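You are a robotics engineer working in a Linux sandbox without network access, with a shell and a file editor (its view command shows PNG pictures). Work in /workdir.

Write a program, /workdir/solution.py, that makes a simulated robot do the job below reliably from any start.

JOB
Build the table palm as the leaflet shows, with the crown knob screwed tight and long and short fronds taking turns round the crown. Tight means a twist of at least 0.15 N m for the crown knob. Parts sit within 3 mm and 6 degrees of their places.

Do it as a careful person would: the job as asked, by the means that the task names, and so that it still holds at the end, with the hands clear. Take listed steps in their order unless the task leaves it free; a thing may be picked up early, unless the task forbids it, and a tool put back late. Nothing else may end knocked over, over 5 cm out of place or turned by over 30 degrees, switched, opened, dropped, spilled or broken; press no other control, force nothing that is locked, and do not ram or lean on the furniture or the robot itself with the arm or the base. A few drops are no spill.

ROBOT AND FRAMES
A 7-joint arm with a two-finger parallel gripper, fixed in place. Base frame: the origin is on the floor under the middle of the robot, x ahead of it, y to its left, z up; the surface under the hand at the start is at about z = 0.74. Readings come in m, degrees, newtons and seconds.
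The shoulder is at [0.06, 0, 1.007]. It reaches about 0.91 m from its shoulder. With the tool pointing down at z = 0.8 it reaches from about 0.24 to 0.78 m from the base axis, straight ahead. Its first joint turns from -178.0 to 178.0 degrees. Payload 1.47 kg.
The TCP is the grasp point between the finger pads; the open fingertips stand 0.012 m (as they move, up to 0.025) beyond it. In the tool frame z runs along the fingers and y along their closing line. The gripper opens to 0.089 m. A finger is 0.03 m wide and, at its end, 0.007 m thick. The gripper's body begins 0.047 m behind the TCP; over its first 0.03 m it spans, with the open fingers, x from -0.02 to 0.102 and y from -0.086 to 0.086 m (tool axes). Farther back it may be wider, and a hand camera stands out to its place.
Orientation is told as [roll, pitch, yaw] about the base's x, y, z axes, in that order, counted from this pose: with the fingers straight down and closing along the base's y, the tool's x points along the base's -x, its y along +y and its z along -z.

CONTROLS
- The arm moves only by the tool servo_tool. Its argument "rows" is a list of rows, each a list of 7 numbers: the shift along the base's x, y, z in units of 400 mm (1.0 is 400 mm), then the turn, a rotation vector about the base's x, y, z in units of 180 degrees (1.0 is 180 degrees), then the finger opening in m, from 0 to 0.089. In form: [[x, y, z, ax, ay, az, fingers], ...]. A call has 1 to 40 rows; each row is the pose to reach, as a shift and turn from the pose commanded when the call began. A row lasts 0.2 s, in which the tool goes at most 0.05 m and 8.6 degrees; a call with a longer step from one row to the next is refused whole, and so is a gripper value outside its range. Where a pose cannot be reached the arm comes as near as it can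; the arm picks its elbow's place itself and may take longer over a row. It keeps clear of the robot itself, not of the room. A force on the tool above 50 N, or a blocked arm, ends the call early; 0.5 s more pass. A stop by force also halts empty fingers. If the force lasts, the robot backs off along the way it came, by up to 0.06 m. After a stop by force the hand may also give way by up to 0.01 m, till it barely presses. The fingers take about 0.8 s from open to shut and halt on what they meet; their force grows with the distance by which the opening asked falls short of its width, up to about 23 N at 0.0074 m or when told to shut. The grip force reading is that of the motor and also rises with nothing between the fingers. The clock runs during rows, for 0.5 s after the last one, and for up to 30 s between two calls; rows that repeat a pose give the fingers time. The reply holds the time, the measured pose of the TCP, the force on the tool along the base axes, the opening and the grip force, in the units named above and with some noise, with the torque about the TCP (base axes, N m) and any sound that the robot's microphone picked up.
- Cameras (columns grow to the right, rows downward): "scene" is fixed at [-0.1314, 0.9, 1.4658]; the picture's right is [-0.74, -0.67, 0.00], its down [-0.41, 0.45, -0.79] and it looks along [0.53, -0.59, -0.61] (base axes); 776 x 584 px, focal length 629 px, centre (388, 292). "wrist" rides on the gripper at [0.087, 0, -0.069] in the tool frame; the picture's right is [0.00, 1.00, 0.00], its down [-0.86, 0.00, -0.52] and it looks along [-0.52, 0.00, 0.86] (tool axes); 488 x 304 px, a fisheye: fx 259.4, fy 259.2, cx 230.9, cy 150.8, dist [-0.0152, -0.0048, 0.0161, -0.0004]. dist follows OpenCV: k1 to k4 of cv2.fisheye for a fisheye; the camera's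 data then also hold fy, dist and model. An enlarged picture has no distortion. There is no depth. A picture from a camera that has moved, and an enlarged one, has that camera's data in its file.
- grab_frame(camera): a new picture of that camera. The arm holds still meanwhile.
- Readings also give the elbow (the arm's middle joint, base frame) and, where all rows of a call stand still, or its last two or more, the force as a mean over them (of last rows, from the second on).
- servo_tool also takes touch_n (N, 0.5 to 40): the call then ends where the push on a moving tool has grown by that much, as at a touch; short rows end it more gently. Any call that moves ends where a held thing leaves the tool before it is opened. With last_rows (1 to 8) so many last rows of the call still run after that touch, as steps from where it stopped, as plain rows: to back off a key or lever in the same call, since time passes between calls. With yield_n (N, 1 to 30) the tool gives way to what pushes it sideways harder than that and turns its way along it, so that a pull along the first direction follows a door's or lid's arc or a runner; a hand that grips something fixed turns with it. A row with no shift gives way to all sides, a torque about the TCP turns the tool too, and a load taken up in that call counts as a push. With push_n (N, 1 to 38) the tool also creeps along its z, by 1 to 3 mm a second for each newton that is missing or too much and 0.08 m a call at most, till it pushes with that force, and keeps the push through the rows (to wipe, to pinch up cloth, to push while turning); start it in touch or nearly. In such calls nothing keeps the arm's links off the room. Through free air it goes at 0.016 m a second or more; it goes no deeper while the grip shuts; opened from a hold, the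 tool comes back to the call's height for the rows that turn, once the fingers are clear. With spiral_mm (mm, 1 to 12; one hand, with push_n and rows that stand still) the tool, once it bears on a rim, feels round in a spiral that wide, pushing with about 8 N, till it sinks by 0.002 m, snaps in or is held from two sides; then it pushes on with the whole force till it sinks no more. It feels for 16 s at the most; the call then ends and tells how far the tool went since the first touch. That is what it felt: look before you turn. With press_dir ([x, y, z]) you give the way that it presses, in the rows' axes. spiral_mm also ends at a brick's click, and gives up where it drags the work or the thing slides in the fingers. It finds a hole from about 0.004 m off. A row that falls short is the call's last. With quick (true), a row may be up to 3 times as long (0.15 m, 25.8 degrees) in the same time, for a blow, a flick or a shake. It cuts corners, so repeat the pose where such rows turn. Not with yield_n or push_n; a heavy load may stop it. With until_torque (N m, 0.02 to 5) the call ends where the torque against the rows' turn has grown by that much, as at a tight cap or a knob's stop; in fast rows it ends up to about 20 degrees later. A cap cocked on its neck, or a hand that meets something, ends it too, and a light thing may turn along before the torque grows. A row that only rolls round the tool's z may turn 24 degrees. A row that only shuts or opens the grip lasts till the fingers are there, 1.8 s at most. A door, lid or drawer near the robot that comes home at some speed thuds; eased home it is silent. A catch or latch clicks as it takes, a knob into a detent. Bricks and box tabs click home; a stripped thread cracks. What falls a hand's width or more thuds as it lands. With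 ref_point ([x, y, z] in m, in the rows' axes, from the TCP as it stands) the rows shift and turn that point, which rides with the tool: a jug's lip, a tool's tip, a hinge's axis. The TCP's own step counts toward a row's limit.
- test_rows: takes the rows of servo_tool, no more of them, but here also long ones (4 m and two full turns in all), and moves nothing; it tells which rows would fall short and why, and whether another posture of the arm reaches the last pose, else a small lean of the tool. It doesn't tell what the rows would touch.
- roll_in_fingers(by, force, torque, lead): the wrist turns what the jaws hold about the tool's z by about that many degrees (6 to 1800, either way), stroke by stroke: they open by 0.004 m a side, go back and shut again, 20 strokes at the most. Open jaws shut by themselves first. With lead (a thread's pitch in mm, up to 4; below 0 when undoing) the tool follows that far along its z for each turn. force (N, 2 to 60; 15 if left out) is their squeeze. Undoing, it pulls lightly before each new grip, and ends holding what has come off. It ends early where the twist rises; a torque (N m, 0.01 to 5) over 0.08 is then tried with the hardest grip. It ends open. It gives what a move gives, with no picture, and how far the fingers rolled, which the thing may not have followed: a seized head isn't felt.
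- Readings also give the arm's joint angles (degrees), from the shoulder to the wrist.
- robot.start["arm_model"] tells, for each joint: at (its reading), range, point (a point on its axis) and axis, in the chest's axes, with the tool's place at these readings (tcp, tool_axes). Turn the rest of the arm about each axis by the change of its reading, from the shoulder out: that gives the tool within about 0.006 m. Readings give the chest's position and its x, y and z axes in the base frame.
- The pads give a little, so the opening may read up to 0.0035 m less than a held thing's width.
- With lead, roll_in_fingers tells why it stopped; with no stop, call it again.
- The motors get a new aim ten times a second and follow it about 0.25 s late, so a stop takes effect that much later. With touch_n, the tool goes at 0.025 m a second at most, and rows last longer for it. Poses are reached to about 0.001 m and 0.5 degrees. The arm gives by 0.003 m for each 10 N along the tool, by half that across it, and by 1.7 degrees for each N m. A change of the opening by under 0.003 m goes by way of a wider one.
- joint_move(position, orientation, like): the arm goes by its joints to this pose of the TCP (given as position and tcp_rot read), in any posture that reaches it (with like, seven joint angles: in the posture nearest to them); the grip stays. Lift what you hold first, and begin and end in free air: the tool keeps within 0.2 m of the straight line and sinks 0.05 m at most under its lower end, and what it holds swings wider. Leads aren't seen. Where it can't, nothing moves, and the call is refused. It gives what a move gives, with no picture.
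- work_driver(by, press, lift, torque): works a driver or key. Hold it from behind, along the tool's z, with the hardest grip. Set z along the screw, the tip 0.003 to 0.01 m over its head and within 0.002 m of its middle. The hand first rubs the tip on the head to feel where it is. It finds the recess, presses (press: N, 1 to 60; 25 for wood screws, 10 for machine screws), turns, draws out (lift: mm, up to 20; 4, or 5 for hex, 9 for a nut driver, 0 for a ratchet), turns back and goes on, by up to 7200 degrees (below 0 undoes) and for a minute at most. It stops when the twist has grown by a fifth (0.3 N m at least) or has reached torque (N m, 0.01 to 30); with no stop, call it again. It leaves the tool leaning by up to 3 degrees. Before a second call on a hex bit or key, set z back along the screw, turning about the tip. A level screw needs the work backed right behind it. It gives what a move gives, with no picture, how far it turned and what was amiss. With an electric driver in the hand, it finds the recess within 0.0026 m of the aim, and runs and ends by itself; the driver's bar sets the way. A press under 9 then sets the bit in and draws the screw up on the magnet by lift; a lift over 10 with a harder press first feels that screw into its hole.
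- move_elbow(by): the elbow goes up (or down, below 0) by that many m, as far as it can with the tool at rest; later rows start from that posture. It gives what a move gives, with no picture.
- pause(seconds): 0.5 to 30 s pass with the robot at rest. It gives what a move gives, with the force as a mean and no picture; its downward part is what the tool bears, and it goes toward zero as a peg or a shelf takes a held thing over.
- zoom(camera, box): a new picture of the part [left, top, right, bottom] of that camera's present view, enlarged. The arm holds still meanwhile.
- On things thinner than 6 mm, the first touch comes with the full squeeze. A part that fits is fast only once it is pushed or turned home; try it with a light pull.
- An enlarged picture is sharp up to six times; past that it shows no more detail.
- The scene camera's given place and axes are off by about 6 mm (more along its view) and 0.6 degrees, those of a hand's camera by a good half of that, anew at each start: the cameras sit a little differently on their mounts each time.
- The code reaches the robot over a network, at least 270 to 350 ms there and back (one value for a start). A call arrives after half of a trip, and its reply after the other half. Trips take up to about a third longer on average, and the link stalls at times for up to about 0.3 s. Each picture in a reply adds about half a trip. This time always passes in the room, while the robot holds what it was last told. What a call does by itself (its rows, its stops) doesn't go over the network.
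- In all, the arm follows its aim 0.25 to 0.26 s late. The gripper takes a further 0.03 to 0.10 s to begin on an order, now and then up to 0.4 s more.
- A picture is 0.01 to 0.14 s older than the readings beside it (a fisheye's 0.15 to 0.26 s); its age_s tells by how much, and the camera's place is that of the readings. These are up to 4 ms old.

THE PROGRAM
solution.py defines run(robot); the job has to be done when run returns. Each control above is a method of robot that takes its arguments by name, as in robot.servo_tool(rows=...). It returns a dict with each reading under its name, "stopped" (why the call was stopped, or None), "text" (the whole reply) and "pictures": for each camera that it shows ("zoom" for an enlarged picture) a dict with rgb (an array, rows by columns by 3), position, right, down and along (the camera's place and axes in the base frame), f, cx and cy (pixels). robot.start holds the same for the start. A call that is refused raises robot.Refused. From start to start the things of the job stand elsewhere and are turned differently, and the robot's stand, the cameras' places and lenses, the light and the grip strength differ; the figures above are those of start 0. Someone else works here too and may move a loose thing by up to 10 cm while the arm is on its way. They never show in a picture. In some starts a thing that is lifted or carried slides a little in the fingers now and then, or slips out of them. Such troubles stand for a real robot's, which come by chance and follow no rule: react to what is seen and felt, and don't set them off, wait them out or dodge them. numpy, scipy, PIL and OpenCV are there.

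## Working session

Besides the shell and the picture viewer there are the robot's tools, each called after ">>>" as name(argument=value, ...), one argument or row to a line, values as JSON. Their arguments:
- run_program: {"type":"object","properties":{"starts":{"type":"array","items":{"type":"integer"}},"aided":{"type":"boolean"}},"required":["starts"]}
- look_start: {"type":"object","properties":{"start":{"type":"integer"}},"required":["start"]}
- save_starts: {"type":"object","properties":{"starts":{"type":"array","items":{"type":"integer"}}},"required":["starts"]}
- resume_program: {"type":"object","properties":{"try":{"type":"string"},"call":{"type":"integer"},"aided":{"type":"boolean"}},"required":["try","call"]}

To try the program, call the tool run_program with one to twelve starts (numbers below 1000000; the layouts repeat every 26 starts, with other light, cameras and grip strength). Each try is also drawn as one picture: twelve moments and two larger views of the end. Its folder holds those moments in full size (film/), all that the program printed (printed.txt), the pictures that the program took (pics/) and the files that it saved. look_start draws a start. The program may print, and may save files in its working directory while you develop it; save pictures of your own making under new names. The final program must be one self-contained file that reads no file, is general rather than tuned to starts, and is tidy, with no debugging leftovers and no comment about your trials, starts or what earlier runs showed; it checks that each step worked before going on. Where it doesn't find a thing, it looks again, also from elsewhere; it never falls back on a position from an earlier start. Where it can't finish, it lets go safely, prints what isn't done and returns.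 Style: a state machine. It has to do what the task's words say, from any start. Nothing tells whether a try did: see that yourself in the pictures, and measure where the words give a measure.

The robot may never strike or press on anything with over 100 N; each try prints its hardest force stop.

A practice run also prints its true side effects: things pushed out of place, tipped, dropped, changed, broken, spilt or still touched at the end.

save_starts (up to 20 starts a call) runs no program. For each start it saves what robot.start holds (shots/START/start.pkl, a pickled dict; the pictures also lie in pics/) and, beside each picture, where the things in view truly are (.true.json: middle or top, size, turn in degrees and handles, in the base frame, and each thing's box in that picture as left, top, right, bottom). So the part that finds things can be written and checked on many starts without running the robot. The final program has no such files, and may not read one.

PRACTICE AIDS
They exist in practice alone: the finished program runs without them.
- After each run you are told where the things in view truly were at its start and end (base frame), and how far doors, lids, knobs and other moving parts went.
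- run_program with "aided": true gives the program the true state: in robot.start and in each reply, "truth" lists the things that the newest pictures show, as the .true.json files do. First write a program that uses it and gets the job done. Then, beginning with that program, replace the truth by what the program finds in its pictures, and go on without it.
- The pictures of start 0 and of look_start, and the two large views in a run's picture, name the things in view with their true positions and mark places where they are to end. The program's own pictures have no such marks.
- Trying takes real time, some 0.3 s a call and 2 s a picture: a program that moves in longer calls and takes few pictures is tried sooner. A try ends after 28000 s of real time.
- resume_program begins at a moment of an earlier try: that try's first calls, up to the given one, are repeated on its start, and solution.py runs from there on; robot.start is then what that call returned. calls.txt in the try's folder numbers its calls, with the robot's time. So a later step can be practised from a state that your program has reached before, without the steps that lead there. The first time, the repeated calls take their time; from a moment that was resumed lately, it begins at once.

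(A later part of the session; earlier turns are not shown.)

```bash
cd /workdir && wc -c src/*.py && cat src/a_core.py src/b_view.py
```

```text
 12413 src/a_core.py
  4446 src/b_view.py
 11439 src/c_fit.py
  8868 src/d_find.py
 28498 src/e_parts.py
  8082 src/f_site.py
 21183 src/g_plan.py
 16049 src/h_arm.py
 33264 src/i_job.py
144242 total
"""Builds the table palm: trunk, coconut ring, crown, knob, then the long and the short fronds.

Lengths are in metres and angles in degrees. A pose is a 4 x 4 matrix in the base frame.
"""
import contextlib
import copy
import functools
import itertools

import cv2
import numpy as np
from scipy.ndimage import gaussian_filter
from scipy.optimize import least_squares
from scipy.spatial import ConvexHull, cKDTree
from scipy.spatial.transform import Rotation


class Trouble(Exception):
    """A step did not work; the state machine retries it."""


class Refusal(Trouble):
    """The robot has refused a call."""


class Lost(Trouble):
    """Something is not where it was; the state machine looks over the whole table again."""


# ---------------------------------------------------------------- poses

X, Y, Z = np.eye(3)
TOOL_DOWN = np.diag([-1.0, 1.0, -1.0])


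def unit(v):
    v = np.asarray(v, float)
    return v / np.maximum(np.linalg.norm(v, axis=-1, keepdims=True), 1e-12)


def heading(azimuth, rise=0.0):
    a, r = np.radians([azimuth, rise])
    return np.array([np.cos(a) * np.cos(r), np.sin(a) * np.cos(r), np.sin(r)])


def azimuth_of(v):
    return np.degrees(np.arctan2(v[1], v[0]))


def wrap(angle):
    return (angle + 180.0) % 360.0 - 180.0


def angle_between(a, b):
    return np.degrees(np.arccos(np.clip(unit(a) @ unit(b), -1, 1)))


def pose(rotation=None, place=(0, 0, 0)):
    T = np.eye(4)
    if rotation is not None:
        T[:3, :3] = rotation
    T[:3, 3] = place
    return T


def spin(rotvec):
    return cv2.Rodrigues(np.radians(np.asarray(rotvec, float)))[0]


def rotvec_of(rotation):
    return Rotation.from_matrix(rotation).as_rotvec(degrees=True)


def frame(z, x):
    """The rotation with this z axis whose x axis is nearest to x."""
    z = unit(z)
    x = unit(x - z * (x @ z))
    return np.column_stack([x, np.cross(z, x), z])


def upright(T, place):
    """The pose T set straight by the least turn and brought to this place."""
    axis = np.cross(T[:3, 2], Z)
    return pose(spin(angle_between(T[:3, 2], Z) * unit(axis)) @ T[:3, :3], place)


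def inverse(T):
    return pose(T[:3, :3].T, -T[:3, :3].T @ T[:3, 3])


def apply(T, points):
    return np.asarray(points) @ T[:3, :3].T + T[:3, 3]


def shifted(T, by):
    return pose(T[:3, :3], T[:3, 3] + by)


def gap(A, B):
    """The distance and the angle between two poses."""
    cosine = (np.trace(A[:3, :3].T @ B[:3, :3]) - 1) / 2
    return np.linalg.norm(A[:3, 3] - B[:3, 3]), np.degrees(np.arccos(np.clip(cosine, -1, 1)))


def blend(A, B, share):
    turn = spin(share * rotvec_of(B[:3, :3] @ A[:3, :3].T))
    return pose(turn @ A[:3, :3], A[:3, 3] + share * (B[:3, 3] - A[:3, 3]))


def circle(radius, z=0.0, count=48):
    a = np.linspace(0, 2 * np.pi, count, endpoint=False)
    return np.column_stack([radius * np.cos(a), radius * np.sin(a), np.full(count, z)])


def grid(xs, ys, zs):
    return np.stack(np.meshgrid(xs, ys, zs, indexing="ij"), -1).reshape(-1, 3).astype(float)


# ---------------------------------------------------------------- the arm and the hand

CAMERA = pose(frame(np.array([-0.5171, 0, 0.8559]), Y), [0.0867, 0, -0.0691])
WIDE_OPEN = 0.089


def too_near(points, eye):
    """The share of the points that are too near to the wrist camera to show in its picture."""
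    return (np.linalg.norm(points - eye, axis=1) < 0.05).mean()


def finger_tip(opening):
    """How far the fingertips stand beyond the TCP."""
    return np.interp(opening, [0, 0.02, 0.036, 0.055, 0.075, 0.089], [0.025, 0.0247, 0.0236, 0.021, 0.0165, 0.012])


@functools.lru_cache(256)
def hand_boxes(opening):
    """The hand as boxes in the tool frame: their lower corners and their upper corners."""
    h, tip = opening / 2, finger_tip(opening)
    finger = [(0.015, h, h + 0.007, tip - 0.039, tip),
              (0.008, h + 0.007, h + 0.014, tip - 0.040, tip - 0.007),
              (0.014, h + 0.004, h + 0.018, tip - 0.072, tip - 0.039),
              (0.009, h + 0.018, h + 0.028, tip - 0.072, tip - 0.046),
              (0.009, h + 0.028, h + 0.040, tip - 0.080, tip - 0.055),
              (0.007, 0.040, 0.054 + 0.375 * opening, -0.085, tip - 0.060)]
    body = [(-0.022, 0.031, 0.051, -0.078, -0.047), (-0.030, 0.035, 0.051, -0.115, -0.078),
            (-0.040, 0.040, 0.052, -0.200, -0.115), (-0.057, -0.030, 0.017, -0.120, -0.079),
            (0.035, 0.080, 0.008, -0.125, -0.084), (0.074, 0.103, 0.016, -0.098, -0.060)]
    boxes = [((-x, y0, z0), (x, y1, z1)) for x, a, b, z0, z1 in finger for y0, y1 in ((a, b), (-b, -a))]
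    boxes += [((x0, -y, z0), (x1, y, z1)) for x0, x1, y, z0, z1 in body]
    return np.array(boxes).transpose(1, 0, 2)


@functools.lru_cache(256)
def hand_corners(opening):
    low, high = hand_boxes(opening)
    return low[:, None] + grid((0, 1), (0, 1), (0, 1)) * (high - low)[:, None]


class Kinematics:
    """The arm's joints, as the robot describes them at the start."""

    def __init__(self, start):
        model = start["arm_model"]
        chest = pose(np.array(start["chest axes"]).T, start["chest position"])
        self.zero = np.array(model["at"])
        self.low, self.high = np.array(model["range"]).T + [[4], [-4]]
        self.points = apply(chest, model["point"])
        self.axes = unit(np.array(model["axis"]) @ chest[:3, :3].T)
        self.home = chest @ pose(np.array(model["tool_axes"]).T, model["tcp"])
        self.home[:3, :3] = frame(self.home[:3, 2], self.home[:3, 0])
        self.shoulder = self.points[1]

    def forward(self, joints):
        """The tool's pose, and a point on each joint's axis with that axis."""
        R, t = np.eye(3), np.zeros(3)
        points, axes = np.empty((7, 3)), np.empty((7, 3))
        for i, change in enumerate(joints - self.zero):
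            points[i], axes[i] = R @ self.points[i] + t, R @ self.axes[i]
            R = R @ spin(self.axes[i] * change)
            t = points[i] - R @ self.points[i]
        return pose(R, t) @ self.home, points, axes

    def solve(self, goal, seed, relax=0.0):
        """Joints near the seed that reach the goal, or None. relax draws the elbow upright."""
        joints = np.array(seed, float)
        for count in range(40):
            T, points, axes = self.forward(joints)
            turn = cv2.Rodrigues(goal[:3, :3] @ T[:3, :3].T)[0].ravel()
            error = np.r_[goal[:3, 3] - T[:3, 3], 0.3 * turn]
            pull = relax if count < 10 else 0.0
            if not pull and np.linalg.norm(error) < 2e-4:
                return joints
            J = np.vstack([np.cross(axes, T[:3, 3] - points).T, 0.3 * axes.T])
            wish = -pull * np.radians(joints) * [0, 0, 1, 0, 0.3, 0, 0]
            step = np.degrees(wish + J.T @ np.linalg.solve(J @ J.T + 1e-4 * np.eye(6), error - J @ wish))
            joints += step * min(1.0, 25 / max(np.abs(step).max(), 1e-9))
            joints[:6] = np.clip(joints[:6], self.low[:6], self.high[:6])
        return None

    def posture(self, goal):
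        """A natural posture for the goal, elbow up and the wrist within its range, or None."""
        bearing = azimuth_of(goal[:3, 3] - self.shoulder)
        for swing in (0, 35, -35):
            seed = np.array([bearing - swing, 0, swing, 120, 0, 60, 0.0])
            level = self.forward(seed)[0]
            seed[6] = azimuth_of(level[:3, :3].T @ frame(level[:3, 2], goal[:3, 0])[:, 0])
            joints = self.solve(goal, seed, relax=0.0 if swing else 0.4)
            if joints is None:
                return None
            joints[6] = wrap(joints[6])
            if self.low[6] < joints[6] < self.high[6]:
                return joints
        return None

    def strain(self, joints):
        """0 for a comfortable posture, about 1 at the end of a joint or with the arm stretched out, half that with a straight wrist."""
        room = np.minimum(joints - self.low, self.high - joints).min()
        return max(1 - room / 15, 0) + max((55 - joints[3]) / 22, 0) + max(0.5 - abs(joints[5]) / 40, 0)

    def is_easy(self, goal):
        joints = self.posture(goal)
        return joints is not None and self.strain(joints) < 0.6

    def links(self, joints):
        """Centres of balls that cover the arm from the upper arm to the wrist. Near its base the arm minds itself."""
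        _, points, axes = self.forward(joints)
        shoulder, upper, elbow, wrist, flange = points[[1, 2, 3, 4, 6]]
        forearm = np.linspace(wrist + axes[4] * (axes[4] @ (elbow - wrist)), wrist, 9)
        spine = np.vstack([forearm, np.linspace(wrist, flange, 4)[1:3], np.linspace(shoulder, upper, 7)[4:], elbow])
        breadth = np.vstack([np.outer([0.028] * 9 + [0.02, 0.01], axes[5]), np.outer([0.035] * 4, axes[3])])
        cheek = forearm[-2:] - 0.044 * axes[5]
        neck = np.linspace(flange + axes[6] * (axes[6] @ (wrist - flange)), flange, 3)
        balls = np.vstack([spine + breadth, spine - breadth, cheek, neck])
        return balls[(np.linalg.norm(balls[:, :2] - shoulder[:2], axis=1) > 0.165) | (balls[:, 2] > shoulder[2] + 0.19)]

    def elbow(self, joints):
        return self.forward(joints)[1][3]

    def drift(self, joints, planned):
        """How far the elbow is from its planned place. A degree at any joint counts as a millimetre."""
        return max(np.linalg.norm(self.elbow(joints) - self.elbow(planned)), np.abs(joints - planned).max() / 1000)


class Obstacles:
    """Points to keep clear of, each with a margin of its own.

    floor gives the height of the ground under points; canopy gives a height that is safe even if things were moved.
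    """
    LINK_RADIUS = 0.047

    def __init__(self, clouds, floor, canopy):
        self.points = np.vstack([points for points, _ in clouds])
        self.margins = np.concatenate([np.zeros(len(points)) + margin for points, margin in clouds])
        self.tree = cKDTree(self.points)
        self.floor, self.canopy = floor, canopy

    def within(self, centre, radius):
        near = np.linalg.norm(self.points - centre, axis=1) < radius
        return Obstacles([(self.points[near], self.margins[near]), (centre[None] - Z, 0.0)], self.floor, self.canopy)

    def hand(self, tool, opening, sweep=0.0):
        """The least distance of the hand, as it comes so far along its fingers. Its tips may go close to the ground."""
        corners = apply(tool, hand_corners(opening).reshape(-1, 3))
        heights = corners[:, 2] - self.floor(corners)
        clear = min(heights[16:].min(), max(heights[:16].min(), 6 * heights[:16].min() - 0.003), 0.03)
        x, y, z = np.float32(tool[:3, :3].T @ (self.points - tool[:3, 3]).T)
        y = np.abs(y)
        near = (z < 0.055) & (z > -0.29) & (y < 0.11) & (x < 0.135) & (x > -0.09) & ((z < -0.015) | (np.abs(x) < 0.045))
        if clear > 0 and near.any():
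            low, high = hand_boxes(opening)
            low, high = np.float32(low - sweep * Z)[high[:, 1] > 0], np.float32(high)[high[:, 1] > 0]
            beyond = [np.maximum(low[:, [i]] - v[near], v[near] - high[:, [i]]) for i, v in enumerate((x, y, z))]
            distance = np.sqrt(sum(np.maximum(b, 0) ** 2 for b in beyond)) + np.minimum(np.maximum.reduce(beyond), 0)
            clear = min(clear, (distance.min(0) - self.margins[near]).min())
        return clear

    def cloud(self, points, radius=0.0):
        distance, nearest = self.tree.query(points, distance_upper_bound=radius + 0.06)
        distance -= np.append(self.margins, 0)[nearest]
        return np.minimum(distance, points[:, 2] - self.floor(points)).min(initial=1.0) - radius

    def arm(self, links):
        return self.cloud(links, self.LINK_RADIUS)

    def way_out(self, place):
        """The level direction that leads away from what stands higher than this place."""
        offsets = place - self.points
        return unit(offsets[(offsets[:, 2] < -0.04) & (np.linalg.norm(offsets[:, :2], axis=1) < 0.2)].sum(0) * [1, 1, 0])

    def hides(self, eye, target, radius):
        """The share of a ball round the target that things between it and the eye cover."""
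        depth = np.linalg.norm(target - eye)
        local = (self.points - eye) @ frame(target - eye, X + 0.1 * Y)
        local = local[(local[:, 2] > 0.02) & (local[:, 2] < depth - 0.035)]
        seen = local[:, :2] * depth / local[:, 2:]
        cells = np.floor(seen[np.linalg.norm(seen, axis=1) < radius] / radius * 3)
        return len(np.unique(cells, axis=0)) / 32


# ---------------------------------------------------------------- pictures

class CameraSetup:
    """How the wrist camera really sits on its mount, and the gains that take out its colour cast."""

    def __init__(self):
        self.mount = np.eye(4)
        self.gains = np.ones(3, np.float32)
        self.offsets = []

    def place(self, picture, tool):
        """The pose of an enlarged picture in the frame that the tool's readings are given in."""
        self.offsets.append(np.array(picture["position"]) - apply(tool, CAMERA[:3, 3]))
        return pose(frame(np.array(picture["along"]), np.array(picture["right"])), picture["position"])


class View:
    """An undistorted picture with the pose of its camera and of the hand."""

    def __init__(self, picture, camera, tool, opening):
        self.raw = np.asarray(picture["rgb"])[..., :3]
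        self.size = self.raw.shape[1::-1]
        self.focal = picture["f"]
        self.centre = np.array([picture["cx"], picture["cy"]]) - 0.5
        self.camera, self.tool, self.opening = camera, tool.copy(), opening
        self.told = camera.place(picture, tool)
        self.update()

    def update(self):
        """Takes on the camera's present calibration."""
        told = shifted(self.told, -np.median(self.camera.offsets, axis=0))
        body = pose(self.tool[:3, :3] @ CAMERA[:3, :3], told[:3, 3])
        self.pose = body @ self.camera.mount @ inverse(body) @ told
        self.eye = self.pose[:3, 3]
        self.cache = {}

    def cached(self, name, make):
        if name not in self.cache:
            self.cache[name] = make()
        return self.cache[name]

    def project(self, points):
        local = (np.asarray(points) - self.eye) @ self.pose[:3, :3]
        return local[..., :2] / np.maximum(local[..., 2:], 0.005) * self.focal + self.centre

    def rays(self, pixels):
        flat = (np.asarray(pixels, float) - self.centre) / self.focal
        return unit(np.concatenate([flat, np.ones(flat.shape[:-1] + (1,))], -1) @ self.pose[:3, :3].T)

    def on_level(self, pixels, z):
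        rays = self.rays(pixels)
        return self.eye + rays * (z - self.eye[2]) / np.minimum(rays[..., 2:], -1e-3)

    def plan(self, image, corner, step, size):
        """The image as it falls on a level plane: columns run along x from the corner, rows along y."""
        lens = np.array([[self.focal, 0, self.centre[0]], [0, self.focal, self.centre[1]], [0, 0, 1]])
        warp = lens @ self.pose[:3, :3].T @ np.column_stack([step * X, step * Y, np.array(corner) - self.eye])
        return cv2.warpPerspective(image, warp, tuple(size), flags=cv2.WARP_INVERSE_MAP | cv2.INTER_LINEAR)

    def sample(self, image, pixels):
        flat = np.float32(pixels).reshape(1, -1, 2)
        parts = [cv2.remap(image, flat[:, i:i + 30000], None, cv2.INTER_LINEAR)[0] for i in range(0, flat.shape[1], 30000)]
        return np.concatenate(parts).reshape(np.shape(pixels)[:-1] + image.shape[2:])

    def draw(self, hulls, grow=0):
        """A mask of what these convex bodies cover."""
        mask = np.zeros(self.size[::-1], np.uint8)
        if len(hulls):
            points, ends = np.vstack(hulls), np.cumsum([0] + [len(hull) for hull in hulls])
            pixels = self.project(points).clip(-9999, 9999).round().astype(np.int32)
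            ahead = np.maximum.reduceat((points - self.eye) @ self.pose[:3, 2], ends[:-1]) > 0.01
            for first, last in zip(ends[:-1][ahead], ends[1:][ahead]):
                cv2.fillConvexPoly(mask, cv2.convexHull(pixels[first:last]), 1)
        return cv2.dilate(mask, np.ones((2 * grow + 1,) * 2, np.uint8)) > 0

    @property
    def rgb(self):
        return cv2.GaussianBlur(self.raw.astype(np.float32), (0, 0), 0.6) * self.camera.gains

    @property
    def free(self):
        """1 where the hand is not in the way."""
        return self.cached("free", lambda: np.float32(~self.draw(apply(self.tool, hand_corners(self.opening)[:16]), 3)))

    @property
    def lit(self):
        """1 where the hand is not in the way and there is light enough to tell colours."""
        return self.cached("lit", lambda: self.free * (self.rgb.max(2) > 20))

    @property
    def tint(self):
        """Green against red and green against blue, as logarithms."""
        def make():
            red, green, blue = cv2.split(np.log(self.rgb + 6))
            return green - red, green - blue
        return self.cached("tint", make)
```

```bash
cd /workdir && sed -n 1,330p src/i_job.py
```

```text
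# ---------------------------------------------------------------- the job

class Job:
    """The state machine. Each state is a method that returns the next one, or None at the end."""
    STEPS = TRUNK + [KNOB] + [LONG] * 4 + [SHORT] * 4
    TIGHT = 0.25
    PATIENCE = 12

    def __init__(self, robot):
        self.arm = Arm(robot)
        self.site = Site(TABLE_HEIGHT, self.arm.joints_model.shoulder, find_facing(robot.start["pictures"]["scene"]))
        self.calibrated, self.must_look = False, True
        self.views, self.failed_holds, self.passed_over, self.empty_places = [], [], [], []
        self.part = self.plan = self.haul = self.deliver = self.in_hand = self.refuges = self.doubted = None
        self.surveys = self.hauls = self.setbacks = 0

    def run(self):
        state = self.survey
        while state is not None:
            try:
                state = state()
            except (Trouble, ValueError, LookupError, cv2.error) as trouble:
                print(f"{state.__name__}: {trouble}")
                self.setbacks += 1
                self.must_look |= isinstance(trouble, Lost)
                if state in (self.give_up, self.finish):
                    return
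                state = self.recover

    # ---- getting to know the table

    def survey(self):
        """Takes pictures of the whole table, from other places each time."""
        arm, site = self.arm, self.site
        base = site.shoulder * [1, 1, 0] + site.table * Z
        offset = (0, 9, -9)[self.surveys % 3] * (1 if self.setbacks < 4 else 2.5)
        stops = [(75, 0.36, 0.42), (44, 0.36, 0.42), (11, 0.36, 0.42), (-22, 0.36, 0.455), (-55, 0.36, 0.455)]
        stops += [(bearing, 0.66, 0.58) for bearing in (-45, -23, -1, 21, 43, 65)]
        if site.bearing(arm.tool[:3, 3]) < 0:
            stops = stops[4::-1] + stops[:4:-1]
        self.surveys += 1
        self.views, obstacles = [], site.obstacles()
        arm.grip(WIDE_OPEN)
        for bearing, seen, eye in stops:
            azimuth, out = site.facing + bearing + offset, eye + 0.027 * bool(offset)
            target = base + seen * heading(azimuth)
            tools = (arm.eye_pose(target, base + out * heading(side) + 0.47 * Z, side, 24)
                     for side in azimuth - np.sign(bearing) * np.array([0, 10, 20]))
            if any(arm.clearance(obstacles, tool) > 0.025 and arm.travel(tool, obstacles, 0.03) for tool in tools):
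                self.views.append(arm.shoot(target, 0.27))
        self.update_views()
        pot = find_pot(self.views, site.area(), site.table + POT_HEIGHT)
        if pot is None:
            raise Lost("the pot is not in sight")
        if not self.calibrated:
            site.pot = pot
            return self.calibrate
        site.move_pot(pot)
        pot = fit_pot(self.views, pot, 0.002, site.covers()[1:])
        if pot is not None:
            site.move_pot(pot)
        return self.map_table

    def update_views(self):
        for view in self.views:
            view.update()

    def calibrate(self):
        """Looks at the gravel from all round, to learn how the camera sits and how high the table is."""
        arm, site = self.arm, self.site
        centre = site.pot[:3, 3]
        balance(arm.camera, self.views, centre)
        self.update_views()
        site.leaflet = find_leaflet(self.views, site.area(1.15), site.table)
        outward, obstacles, views = azimuth_of(centre - site.shoulder), site.obstacles(), []
        for side, around, slant, distance, bearing in (
                (0, 0, 14, 0.34, 17), (0, 80, 35, 0.34, 17), (90, 90, 28, 0.34, 28), (90, 180, 25, 0.5, 17),
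                (0, 180, 18, 0.42, 22), (-90, 180, 25, 0.5, 17), (-90, -90, 28, 0.34, 28), (0, -80, 35, 0.34, 17)):
            tools = (arm.eye_pose(centre, centre + far * heading(outward + around, 90 - share * slant), outward + side, bearing)
                     for share, far in ((1, distance), (0.6, distance), (0.6, 0.36), (0.2, 0.38)))
            if any(arm.clearance(obstacles, tool) > 0.01 and arm.travel(tool, obstacles) for tool in tools):
                views.append(arm.shoot(centre, 0.09))
        for view in views:
            view.update()
        gravel = calibrate(arm.camera, views, centre)
        if gravel is None:
            raise Lost("the pictures of the gravel do not agree")
        site.pot[2, 3], site.table = gravel, gravel - POT_HEIGHT
        balance(arm.camera, views, centre)
        for view in views:
            view.update()
        pot = find_pot(views, centre + box(0.3, 0.3, 0, 0), gravel)
        pot = None if pot is None else fit_pot(views, pot)
        if pot is None:
            raise Lost("the pot's rim is not in sight")
        site.pot, self.calibrated = pot, True
        self.update_views()
        return self.map_table

    def map_table(self):
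        """Finds the boards and the loose parts in the survey's pictures."""
        site, views = self.site, self.views
        site.loose, site.boards = [], []
        leaflet, (rack, board) = find_leaflet(views, site.area(1.15), site.table), find_boards(views, site.area(), site.table)
        site.leaflet = site.leaflet if leaflet is None else leaflet
        if rack is not None:
            site.set_rack(rack)
        site.boards = [(T, size) for T, size in ((site.rack, RACK_BOARD), (board, PARTS_BOARD)) if T is not None]
        gravel = site.pot[:3, 3]
        grounds = [(site.area(0.95), site.table, False), (gravel + box(0.18, 0.18, 0, 0), gravel[2], True)]
        for area, ground, in_pot in grounds * any(self.missing(kind) for kind in ROUNDS):
            site.loose += find_rounds(views, site, Field(area, 0.002), ground, site.covers()[in_pot:] + site.holder_bodies())
        for area, ground, in_pot in grounds:
            site.loose += find_fronds(views, site, Field(area, 0.004), ground, site.covers()[in_pot:])
        if rack is not None:
            site.set_rack(site.rack)
        if self.doubted is not None and self.missing(self.doubted.kind) <= sum(
                part.kind is self.doubted.kind and part.is_sure for part in site.loose):
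            site.built.remove(self.doubted)
        self.doubted = None
        site.loose = [part for part in site.loose if part.is_sure or self.missing(part.kind) > sum(
            other.kind is part.kind and self.trust(other) > self.trust(part) for other in site.loose)]
        self.passed_over, self.must_look = [], False
        return self.measure_crown if site.has_knob() else self.choose

    def missing(self, kind):
        """How many parts of this kind are not known to be built in."""
        return self.STEPS.count(kind) - sum(part.kind is kind and part is not self.doubted for part in self.site.built)

    def is_due(self, part):
        return part.kind is self.STEPS[len(self.site.built)]

    def trust(self, part):
        """Less for a part at a place where a close look has shown none before."""
        return part.quality - sum(np.linalg.norm(part.middle - place) < 0.03 for place in self.empty_places)

    def measure_crown(self):
        """Finds how the crown stands and is turned, once the knob holds it."""
        arm, site = self.arm, self.site
        crown, obstacles, views = site.crown(), site.obstacles(), []
        for radius in (0.05, 0.05, 0.12 if site.planted() else 0.05):
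            views.append(arm.look(apply(crown.pose, CROWN.height * Z), radius, obstacles, 0.24, 14, views))
        site.move_crown(guess_crown(views, self.views, site))
        T = fit_palm(views, site)
        if T is None:
            raise Lost("the crown's slots are not in sight")
        site.move_crown(T)
        return self.look_ahead

    def look_ahead(self):
        """Marks the fronds that the growing palm would leave the hand no room to pick up, or to set upright."""
        site = self.site
        for part in site.loose:
            distance = site.from_palm(part.middle)
            part.cornered = isinstance(part.kind, Frond) and distance < 0.15 and (
                (distance < 0.07 and part.tilt > 45) or not Planner(self.arm, site.grown(part), part).can_pick())
        return self.choose

    # ---- picking a part up

    def choose(self):
        """Takes the next step of the leaflet and a part for it: one that would get cornered, else the handiest."""
        site = self.site
        if len(site.built) == len(self.STEPS):
            return self.finish
        kind = self.STEPS[len(site.built)]
        parts = [part for part in site.loose if self.passed_over.count(part) < 2]
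        parts = [part for part in parts if part.cornered] or [part for part in parts if part.kind is kind] or [
            part for part in parts if {part.kind, kind} <= set(ROUNDS) and part.kind.tints is kind.tints and not part.inspected]
        if not parts:
            raise Lost(f"no {kind.name} is in sight and in reach")
        if site.reach_to(site.pot[:3, 3]) > Site.EASY_REACH and kind not in (FOOT, SECTION, KNOB) and self.hauls < 4:
            self.haul = plan_haul(self.arm, site)
            if self.haul is not None:
                return self.haul_pot
        self.part = min(parts, key=lambda part: np.linalg.norm(part.middle - self.arm.tool[:3, 3]) - 3 * part.pose[2, 2]
                        - (site.holder_of(part) is not None) + 10 * self.passed_over.count(part) - 7 * min(self.trust(part), 0.9))
        return self.inspect

    def inspect(self):
        """Looks closely at the part and plans what to do with it."""
        arm, site, part = self.arm, self.site, self.part
        obstacles, self.views = site.obstacles(), []
        for _ in range(2):
            self.views.append(arm.look(part.middle, self.span(part), obstacles, 0.28, 25, self.views))
        self.empty_places.append(part.middle)
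        if isinstance(part.kind, Round):
            found = identify(self.views, site, part.middle, 0.012, site.covers(part), range(15, 180, 15))
            if found is None:
                raise Lost(f"the {part.kind.name} is not where it was")
            part.kind, part.pose, part.inspected = found.kind, found.pose, True
        self.refine(self.views)
        self.empty_places.pop()
        if not (self.is_due(part) or part.cornered):
            return self.choose
        for plan, self.deliver in self.ways(Planner(arm, site, part, self.failed_holds)):
            self.plan = plan()
            if self.plan is not None:
                return self.inspect_holder if self.deliver == self.park else self.pick
        self.passed_over.append(part)
        return self.choose

    def ways(self, planner):
        """What can be done with the part, the most direct first: how to plan it and the state that does it.

        A part that only needs more room waits till the others of its kind have had their turn.
        """
        part, arm, site = self.part, self.arm, self.site
        moving = planner.to_move, self.set_down
        if isinstance(part.kind, Round):
            way = (planner.to_screw, self.screw) if part.kind is KNOB else (planner.to_thread, self.thread)
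            turning = Planner(arm, site, part, self.failed_holds, holds=turning_holds(part.kind)).to_stand, self.set_down
            way, detours = (way, [moving] * (not part.moved) + [turning]) if part.tilt < 30 else (turning, [])
        else:
            twisting = Planner(arm, site, part, self.failed_holds, levelling(part))
            fetching = Planner(arm, site, part, self.failed_holds, aligning(part, site.shoulder), spare=0.032)
            on_side, parking = abs(part.pose[2, 1]) > 0.7, (planner.to_park, self.park)
            detours = [(twisting.to_park, self.park)] * (not on_side)
            detours.insert(len(detours) * part.moved, moving)
            detours += [(twisting.to_move, self.set_down), (fetching.to_move, self.set_down)]
            if part.pose[2, 2] < -0.3:
                way = planner.to_turn_over, self.turn_over
            elif on_side or not self.is_due(part):
                way = parking
            else:
                way, detours = (planner.to_plant, self.plant), [parking] + detours
        waits = part not in self.passed_over and not part.cornered and sum(other.kind is part.kind for other in site.loose) > 1
        return [way] if waits else [way] + detours

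    def inspect_holder(self):
        """Finds the holder that the frond is to stand in, as the rack is light and may have shifted."""
        arm, site, views = self.arm, self.site, []
        holder = site.holder_of(Part(self.part.kind, self.plan.goal))
        for _ in range(2):
            views.append(arm.look(holder[:3, 3], 0.04, site.obstacles(), 0.24, 16, views))
        found = fit_holder(views, holder, site)
        if found is None:
            raise Lost("the holder is not where it was")
        site.move_rack(found[:3, 3] - holder[:3, 3])
        self.plan.goal = shifted(self.plan.goal, found[:3, 3] - holder[:3, 3])
        return self.pick

    @staticmethod
    def span(part):
        return part.kind.reach + 0.022

    def refine(self, views):
        found = refit(views, self.part, self.site)
        if found is None:
            raise Lost(f"the {self.part.kind.name} is not where it was")
        self.part.pose = found.pose

    def pick(self):
        """Checks once more that the part is still there, and grips it: a stalk's edges gently, lest it be squeezed out."""
        arm, site, part, plan, hold = self.arm, self.site, self.part, self.plan, self.plan.hold
        grasp = plan.twist @ hold.grasp
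        self.failed_holds.append(part.pose @ grasp)
        arm.opening = plan.opening
        if not arm.travel(backed(part.pose @ grasp, Planner.APPROACH), site.obstacles()):
            raise Trouble(f"there is no way to the {part.kind.name}")
        view = arm.shoot(part.middle, self.span(part))
        if not still_there(view, part, site):
            raise Lost(f"the {part.kind.name} has been moved")
        self.refine(self.views + [view])
        tool = part.pose @ grasp
        arm.line(backed(tool, 0.04))
        if arm.line(tool, step=0.005, touch_n=4) and gap(arm.tool, tool)[0] > 0.002:
            arm.line(backed(tool, Planner.APPROACH))
            raise Trouble(f"the fingers met something before the {part.kind.name}")
        arm.settle(tool)
        self.in_hand = inverse(arm.tool) @ part.pose @ plan.twist
        self.in_hand[1, 3] = inverse(hold.grasp)[1, 3]
        arm.grip(0.0)
        if not -0.004 < arm.width - hold.width < 0.007 or arm.width < 0.004:
            arm.grip(plan.opening)
            arm.line(backed(tool, Planner.APPROACH))
            raise Lost(f"the fingers have no proper hold of the {part.kind.name}")
        site.loose.remove(part)
        part.cornered = False
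        arm.load, self.refuges = apply(self.in_hand, part.kind.cloud), self.refuges_from(part.pose)
        if hold.width == Frond.BREADTH and abs(arm.width - hold.width) < 0.0008:
            arm.ease_grip(0.003)
        return self.lift

    def lift(self):
        """Lifts the part. A frond in a holder is set straight first, and put back if the rack comes along."""
        arm, part = self.arm, self.part
        stands = isinstance(part.kind, Frond) and (part.tilt < 9 or self.site.holder_of(part) is not None)
        if stands:
            held = arm.tool @ self.in_hand
            arm.line(self.tool_for(upright(held, apply(held, -Frond.TAB / 2 * Z) + Frond.TAB / 2 * Z)))
        else:
            arm.line(shifted(arm.aim, 0.004 * Z + Planner(arm, self.site, part).way_up(arm.tool, arm.width)), step=0.008)
        low = arm.aim.copy()
        arm.line(shifted(low, 0.024 * Z), step=0.006)
        if stands and arm.weight() > 0.7:
            arm.line(low, step=0.004)
            self.let_go(RELEASE, -Planner.APPROACH * low[:3, 2])
            raise Lost("the frond sticks in its holder")
        arm.line(shifted(arm.aim, 0.025 * Z))
        if isinstance(part.kind, Frond) and arm.width > self.plan.hold.width + 0.0014 and self.deliver != self.set_down:
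            raise Trouble(f"the {part.kind.name} has rolled between the fingers")
        return self.deliver

    # ---- carrying and letting go

    def tool_for(self, goal):
        return goal @ inverse(self.in_hand)

    def carry(self, *goals):
        """Carries the load to the first of these poses that the arm finds a way to."""
        obstacles = self.site.obstacles()
        if not any(self.arm.travel(self.tool_for(goal), obstacles) for goal in goals):
            raise Trouble(f"there is no way to where the {self.part.kind.name} is to go")

    def carry_low(self):
        """Brings the load near to the pot before it is raised, so that it has not far to fall."""
        arm, site = self.arm, self.site
        away, obstacles = (arm.aim[:3, 3] - site.pot[:3, 3]) * [1, 1, 0], site.obstacles()
        for distance, rise in itertools.product(np.arange(0.16, np.linalg.norm(away) - 0.05, 0.02), (0, 0.02)):
            tool = pose(self.tool_for(self.plan.goal)[:3, :3], arm.aim[:3, 3] - away + distance * unit(away) + rise * Z)
            points = apply(tool, arm.outline())
            if ((points[:, 2] > site.canopy(points)).all() and arm.joints_model.is_easy(tool)
                    and all(arm.clearance(obstacles, shifted(tool, height * Z)) > 0.02 for height in (0, 0.08, 0.16))):
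                arm.travel(tool, obstacles)
                return

    def load_bodies(self):
```

```bash
cd /workdir && sed -n 331,650p src/i_job.py
```

```text
        return [] if self.arm.load is None else self.part.kind.bodies(self.arm.tool @ self.in_hand)

    def check_load(self):
        """Looks how the part really sits in the fingers."""
        arm = self.arm
        held = Part(self.part.kind, arm.tool @ self.in_hand)
        view = arm.shoot(held.middle, self.span(held))
        self.in_hand = inverse(arm.tool) @ fit_in_hand(view, held, self.site)
        arm.load = apply(self.in_hand, held.kind.cloud)

    def check_pot(self):
        """Makes sure that the pot still stands where it did, and takes its place afresh."""
        arm, site = self.arm, self.site
        view = arm.shoot(site.pot[:3, 3], 0.09)
        pot = fit_pot([view], site.pot, covers=self.load_bodies() + site.covers()[1:])
        if pot is None:
            raise Lost("the pot is not where it was")
        site.move_pot(pot)

    def press_down(self, tool, touch):
        """Lowers the load towards this pose of the tool till it bears on something."""
        arm = self.arm
        for _ in range(6):
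            height = arm.tool[2, 3]
            if not arm.line(tool, step=0.004, touch_n=touch) or height - arm.tool[2, 3] < 0.001:
                break

    def lower_onto(self, goal, depth, entered, touch, play):
        """Lowers the load from the goal by the depth, trying where the opening most likely is. Returns how far it went.

        It has entered where it goes deeper than was to be expected of a miss, or than it did elsewhere.
        play tells how far off it may be and still enter; a push from the side tells which way it is off.
        """
        arm, start, tries = self.arm, self.tool_for(goal), []
        offsets = 0.0003 * grid(range(-25, 26), range(-25, 26), [0]).reshape(51, 51, 3)
        along_pads = offsets @ unit(np.cross(start[:3, 1], Z))
        belief = (1 + ((offsets ** 2).sum(2) - 0.6 * along_pads ** 2) / 0.0017 ** 2) ** -2.5

        def probe(offset):
            height = max(0.012, 0.004 - min(tries, default=[0])[0]) * Z
            if tries:
                arm.line(shifted(arm.aim, (start[2, 3] - arm.aim[2, 3]) * Z + height), step=0.008)
            arm.line(shifted(start, offset + height))
            arm.settle(shifted(start, offset + height))
            self.press_down(shifted(start, offset - depth * Z), touch)
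            return start[2, 3] - arm.tool[2, 3]

        for count in range(18):
            offset = offsets.reshape(-1, 3)[cv2.GaussianBlur(belief, (0, 0), play / 0.0006).argmax()]
            tries.append((probe(offset), count, offset))
            *misses, deepest = sorted(tries)
            if deepest[0] > np.clip(np.median([miss[0] for miss in misses] or [0]) + entered + 0.002, -0.005, entered):
                return deepest[0] if deepest[1] == count else probe(deepest[2])
            if count > 1 and deepest[0] < -0.011:
                break
            arm.command("pause", seconds=0.8)
            beside, push = offsets - (arm.tool[:3, 3] - start[:3, 3]) * [1, 1, 0], arm.force * [1, 1, 0]
            belief *= 1 - 0.95 * np.exp(-(np.linalg.norm(beside, axis=2) / play) ** 4)
            if np.linalg.norm(push) > 0.8:
                belief *= 1 + 5 * np.exp(-(np.linalg.norm(beside - 1.2 * play * unit(push), axis=2) / play) ** 2)
        arm.line(shifted(arm.aim, 0.03 * Z))
        raise Lost(f"the {self.part.kind.name} does not go in")

    def let_go(self, spare, away):
        """Opens the fingers and draws the hand away. The part keeps the pose in which it was held."""
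        arm = self.arm
        self.part.pose, arm.load = arm.tool @ self.in_hand, None
        arm.grip(arm.width + spare)
        arm.line(shifted(arm.aim, 0.02 * unit(away)), step=0.01)
        arm.line(shifted(arm.aim, away - 0.02 * unit(away)))

    def build_in(self, T):
        """Counts the part as built in. Till it is seen there, it counts only if it is not found on the table."""
        self.part.pose, self.doubted = T, self.part
        self.site.built.append(self.part)

    def confirm(self, seen):
        if not seen:
            raise Lost(f"the {self.part.kind.name} is not seen in its place")
        self.failed_holds, self.passed_over, self.setbacks, self.doubted = [], [], 0, None

    # ---- the steps of the leaflet

    def hold_over_rod(self):
        """Brings the part over the rod and returns the pose in which it stands upright on the rod's tip."""
        self.carry_low()
        self.carry(shifted(self.plan.goal, Planner.OVER_ROD * Z))
        self.check_pot()
        self.check_load()
        return upright(self.arm.tool @ self.in_hand, self.site.pot[:3, 3] + Site.ROD_LENGTH * Z)

    def thread(self):
        """Leads a part of the trunk down the rod, as far as the hand has room."""
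        arm, site = self.arm, self.site
        goal, obstacles = self.hold_over_rod(), site.obstacles()
        depth = next((depth for depth in np.arange(goal[2, 3] - site.seat(), 0, -0.002)
                      if obstacles.hand(shifted(self.tool_for(goal), -depth * Z), arm.width) > 0.005), 0.03)
        self.lower_onto(goal, depth, Site.STUD_LENGTH + 0.006, touch=6, play=0.002)
        self.let_go(0.014, (depth + 0.045) * Z)
        self.build_in(upright(self.part.pose, [*site.pot[:2, 3], site.seat()]))
        return self.check_trunk

    def check_trunk(self):
        """Sees that the part has come to rest on the one before."""
        arm, site, part = self.arm, self.site, self.part
        views, seen = [], False
        while not seen and len(views) < 3:
            views.append(arm.look(part.middle, 0.11, site.obstacles(), 0.28, 16, views))
            pot = fit_pot(views[-1:], site.pot, covers=site.covers()[1:])
            if pot is not None:
                site.move_pot(pot)
                seen = on_trunk(views[-1], part)
        self.confirm(seen)
        return self.choose

    def screw(self):
        """Sets the knob on the stud."""
        if self.lower_onto(self.hold_over_rod(), 0.014, 0.002, touch=3, play=0.0009) > 0.012:
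            self.arm.line(shifted(self.arm.aim, 0.04 * Z))
            raise Lost("the knob has met no stud")
        self.part.pose, self.arm.load = self.arm.tool @ self.in_hand, None
        return self.tighten

    def tighten(self):
        arm, site = self.arm, self.site
        for _ in range(6):
            if "twist" in (arm.command("roll_in_fingers", by=900, force=20, torque=self.TIGHT, lead=1)["stopped"] or ""):
                break
        else:
            raise Trouble("the knob does not come tight")
        arm.opening = arm.width
        arm.grip(KNOB.width + 0.02)
        arm.line(shifted(arm.aim, 0.045 * Z))
        self.build_in(pose(None, [*site.pot[:2, 3], site.seat()]))
        return self.check_knob

    def check_knob(self):
        """Sees that the knob has gone down onto the crown."""
        arm, site, knob = self.arm, self.site, self.part
        views = [arm.look(knob.middle, 0.04, site.obstacles(), 0.24, 50)]
        T, overlap, _ = fit_outline(views, KNOB, knob.pose, SHIFT, (0.002, 0.001, 0.0005), brassiness, (), np.array([3, 3, 0.02]))
        self.confirm(overlap > 0.7 and abs(T[2, 3] - knob.pose[2, 3]) < 0.0042)
        return self.measure_crown

    def push_home(self, goal, force):
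        """Sets the tab of the frond in the hand into a slot. Where it binds, it may turn in the fingers."""
        arm = self.arm
        if self.site.obstacles().hand(self.tool_for(goal), arm.width + RELEASE) < -0.002:
            raise Trouble("the frond sits so in the fingers that they have no room")
        if self.lower_onto(shifted(goal, Frond.TAB * Z), Frond.TAB + 0.007, 0.005, touch=3, play=0.0012) > Frond.TAB + 0.005:
            arm.line(shifted(arm.aim, 0.04 * Z))
            raise Lost("the tab has met no slot")
        beyond = shifted(arm.aim, (self.tool_for(goal)[2, 3] - arm.aim[2, 3] - 0.006) * Z)
        self.press_down(beyond, force)
        if arm.tool[2, 3] - self.tool_for(goal)[2, 3] > 0.003:
            arm.ease_grip()
            self.press_down(beyond, force / 2)
        if arm.tool[2, 3] - self.tool_for(goal)[2, 3] > 0.008:
            arm.grip(0.0)
            arm.line(shifted(arm.aim, 0.04 * Z), step=0.008)
            raise Lost("the tab sticks at the mouth of the slot")
        self.let_go(RELEASE, -Planner.APPROACH * arm.aim[:3, 2])

    def plant(self):
        """Pushes a frond into its slot in the crown, after a look from beside it that the palm is still there."""
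        arm, site, goal = self.arm, self.site, self.plan.goal
        points = apply(self.tool_for(goal), arm.outline())
        above = (site.canopy(points) - points[:, 2]).max() + 0.005
        aside = goal[:3, 1] * np.sign(goal[:3, 1] @ (site.shoulder - goal[:3, 3]))
        inward = unit((site.shoulder - goal[:3, 3]) * [1, 1, 0])
        self.carry(*(shifted(goal, shift + height * Z) for height in (above, 0.075)
                     for shift in (0.08 * aside, 0.05 * (aside + inward), 0.03 * aside, -0.06 * aside)))
        if not palm_still_there(arm.shoot(site.crown().middle, 0.09), site, self.load_bodies()):
            raise Lost("the palm is not where it was")
        self.carry(*(shifted(goal, height * Z) for height in (above, 0.075, 0.05)))
        self.check_load()
        self.push_home(goal, 10)
        self.build_in(goal @ Frond.SAG)
        return self.check_frond

    def check_frond(self):
        """Sees that the frond stands home in its slot, and takes it again if it stands there otherwise."""
        arm, site, frond = self.arm, self.site, self.part
        obstacles, views = site.obstacles(), []
        for _ in range(2):
            views.append(arm.look(apply(frond.pose, 0.03 * X), 0.1, obstacles, 0.26, 25, views))
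        T = fit_palm(views, site)
        if T is not None:
            site.move_crown(T)
        found = max(fit_frond(views, frond, site, site.covers(frond), (0.003, 0.0015, 0.0007)),
                    fit_frond(views, frond, site, site.covers(frond), (0.0015, 0.0007), stiffness=0.5), key=lambda fit: fit.quality)
        distance, angle = gap(found.pose, frond.pose)
        if found.quality > 0.6 and (distance > 0.0023 or angle > 3.5):
            site.built.remove(frond)
            site.loose.append(found)
            self.doubted = None
            raise Trouble(f"the {frond.kind.name} is not home in its slot")
        self.confirm(found.quality > 0.6)
        return self.choose

    # ---- bringing a part to where it can be used

    def haul_pot(self):
        """Lifts the pot just off the table by its rod and sets it a little nearer, so that the hand reaches all round the crown."""
        arm, site, (hold, shift) = self.arm, self.site, self.haul
        self.hauls += 1
        arm.opening = hold.width + 0.02
        if not arm.travel(backed(shifted(hold.grasp, site.pot[:3, 3]), Planner.APPROACH), site.obstacles()):
            raise Trouble("there is no way to the pot's rod")
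        self.check_pot()
        tool, rise = shifted(hold.grasp, site.pot[:3, 3]), 0.014 * Z
        if not arm.line(tool, step=0.005, touch_n=4):
            arm.grip(0.0)
            arm.line(shifted(tool, rise), step=0.002)
            weight = arm.weight()
            if 2 < weight < 15:
                arm.line(shifted(arm.aim, shift), step=0.003)
            arm.line(shifted(arm.aim, -1.4 * rise), step=0.001, touch_n=float(np.clip(weight, 3, 40)))
            arm.grip(hold.width + 0.02)
        arm.line(backed(arm.aim, Planner.APPROACH))
        return self.survey

    def leave_loose(self):
        """Counts the part among the loose ones again. Too many such detours end the job."""
        self.site.loose.append(self.part)
        self.setbacks += 1
        if self.setbacks > self.PATIENCE:
            return self.give_up
        return self.survey if self.must_look else self.inspect

    def park(self):
        """Stands a frond in an empty holder."""
        self.carry(shifted(self.plan.goal, 0.05 * Z))
        self.arm.grip(0.0)
        self.check_load()
        self.push_home(self.plan.goal, 5)
        self.part.pose = self.plan.goal
        return self.leave_loose

    def set_down(self):
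        arm, tool = self.arm, self.tool_for(self.plan.goal)
        self.carry(shifted(self.plan.goal, 0.04 * Z))
        arm.line(shifted(tool, 0.012 * Z))
        self.press_down(shifted(tool, -(Planner.DROP + 0.004) * Z), touch=2)
        self.let_go(0.012, -Planner.APPROACH * arm.aim[:3, 2])
        self.part.moved = True
        return self.leave_loose

    def turn_over(self):
        """Stands a frond on the tip of its blade and lets it swing in a light grip till it lies on its belly."""
        arm, kind, hold, goal = self.arm, self.part.kind, self.plan.hold, self.plan.goal
        self.carry(*(shifted(goal, height * Z) for height in (0.04, 0.06, 0.025)))
        arm.line(shifted(goal @ hold.grasp, 0.014 * Z))
        arm.ease_grip()
        self.press_down(shifted(goal @ hold.grasp, -0.003 * Z), touch=2)
        shares, higher = np.linspace(0, 1, 25), (arm.tool[2, 3] - (goal @ hold.grasp)[2, 3]) * Z
        path = laying_down(kind, hold, goal, shares, press=0.002)
        arm.follow([shifted(tool, (1 - share) * higher) for tool, share in zip(path, shares)])
        self.let_go(0.012, Planner.APPROACH * Z)
        self.part.pose = on_tip(kind, apply(goal, kind.tip) * [1, 1, 0] + apply(goal, kind.blade_cloud)[:, 2].min() * Z,
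                                azimuth_of(goal[:3, 1]) - 90, kind.belly_pitch)
        return self.leave_loose

    # ---- when something has gone wrong, and the end

    def recover(self):
        """Puts down what the hand holds, then goes on from the survey or the next part."""
        self.must_look |= self.doubted is not None
        if self.arm.load is not None:
            self.plan.goal, state = next(self.refuges, (None, self.give_up))
            return state
        if self.setbacks > self.PATIENCE:
            return self.give_up
        return self.survey if self.must_look else self.choose

    def refuges_from(self, origin):
        """Where to leave the part in the hand, with the state that does it: where it came from, or else at a free place."""
        arm, site, part = self.arm, self.site, self.part
        stood = site.holder_of(Part(part.kind, origin)) is not None
        lay = not stood and origin[2, 3] < site.table + 0.1
        if stood:
            yield upright(origin, apply(origin, -Frond.TAB / 2 * Z) + Frond.TAB / 2 * Z), self.park
        if lay and Planner(arm, site, part).may_lie(origin):
            yield origin, self.set_down
        for _ in range(2):
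            part.pose = arm.tool @ self.in_hand
            plan = Planner(arm, site, part).to_move([(0, self.plan.opening, self.plan.hold.as_held(self.in_hand))])
            if plan is not None:
                yield plan.goal, self.set_down
            if lay:
                yield origin, self.set_down

    def finish(self):
        """Takes the hand well clear of the palm."""
        arm, site = self.arm, self.site
        palm, obstacles = site.bearing(site.pot[:3, 3]), site.obstacles()
        for bearing, height in itertools.product(sorted((palm - 45, palm + 45), key=abs), (0.38, 0.2)):
            out = heading(site.facing + bearing)
            if arm.travel(pose(frame(-Z, out), site.shoulder * [1, 1, 0] + 0.38 * out + (site.table + height) * Z), obstacles):
                break
        return None

    def give_up(self):
        left = self.STEPS[len(self.site.built):]
        print("Not done:", ", ".join(kind.name for kind in left))
        if self.arm.load is not None:
            self.press_down(shifted(self.arm.aim, (self.site.table - self.arm.aim[2, 3]) * Z), touch=3)
            self.let_go(0.012, 0.06 * Z)
        return None if self.site.pot is None else self.finish


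def run(robot):
    Job(robot).run()
```

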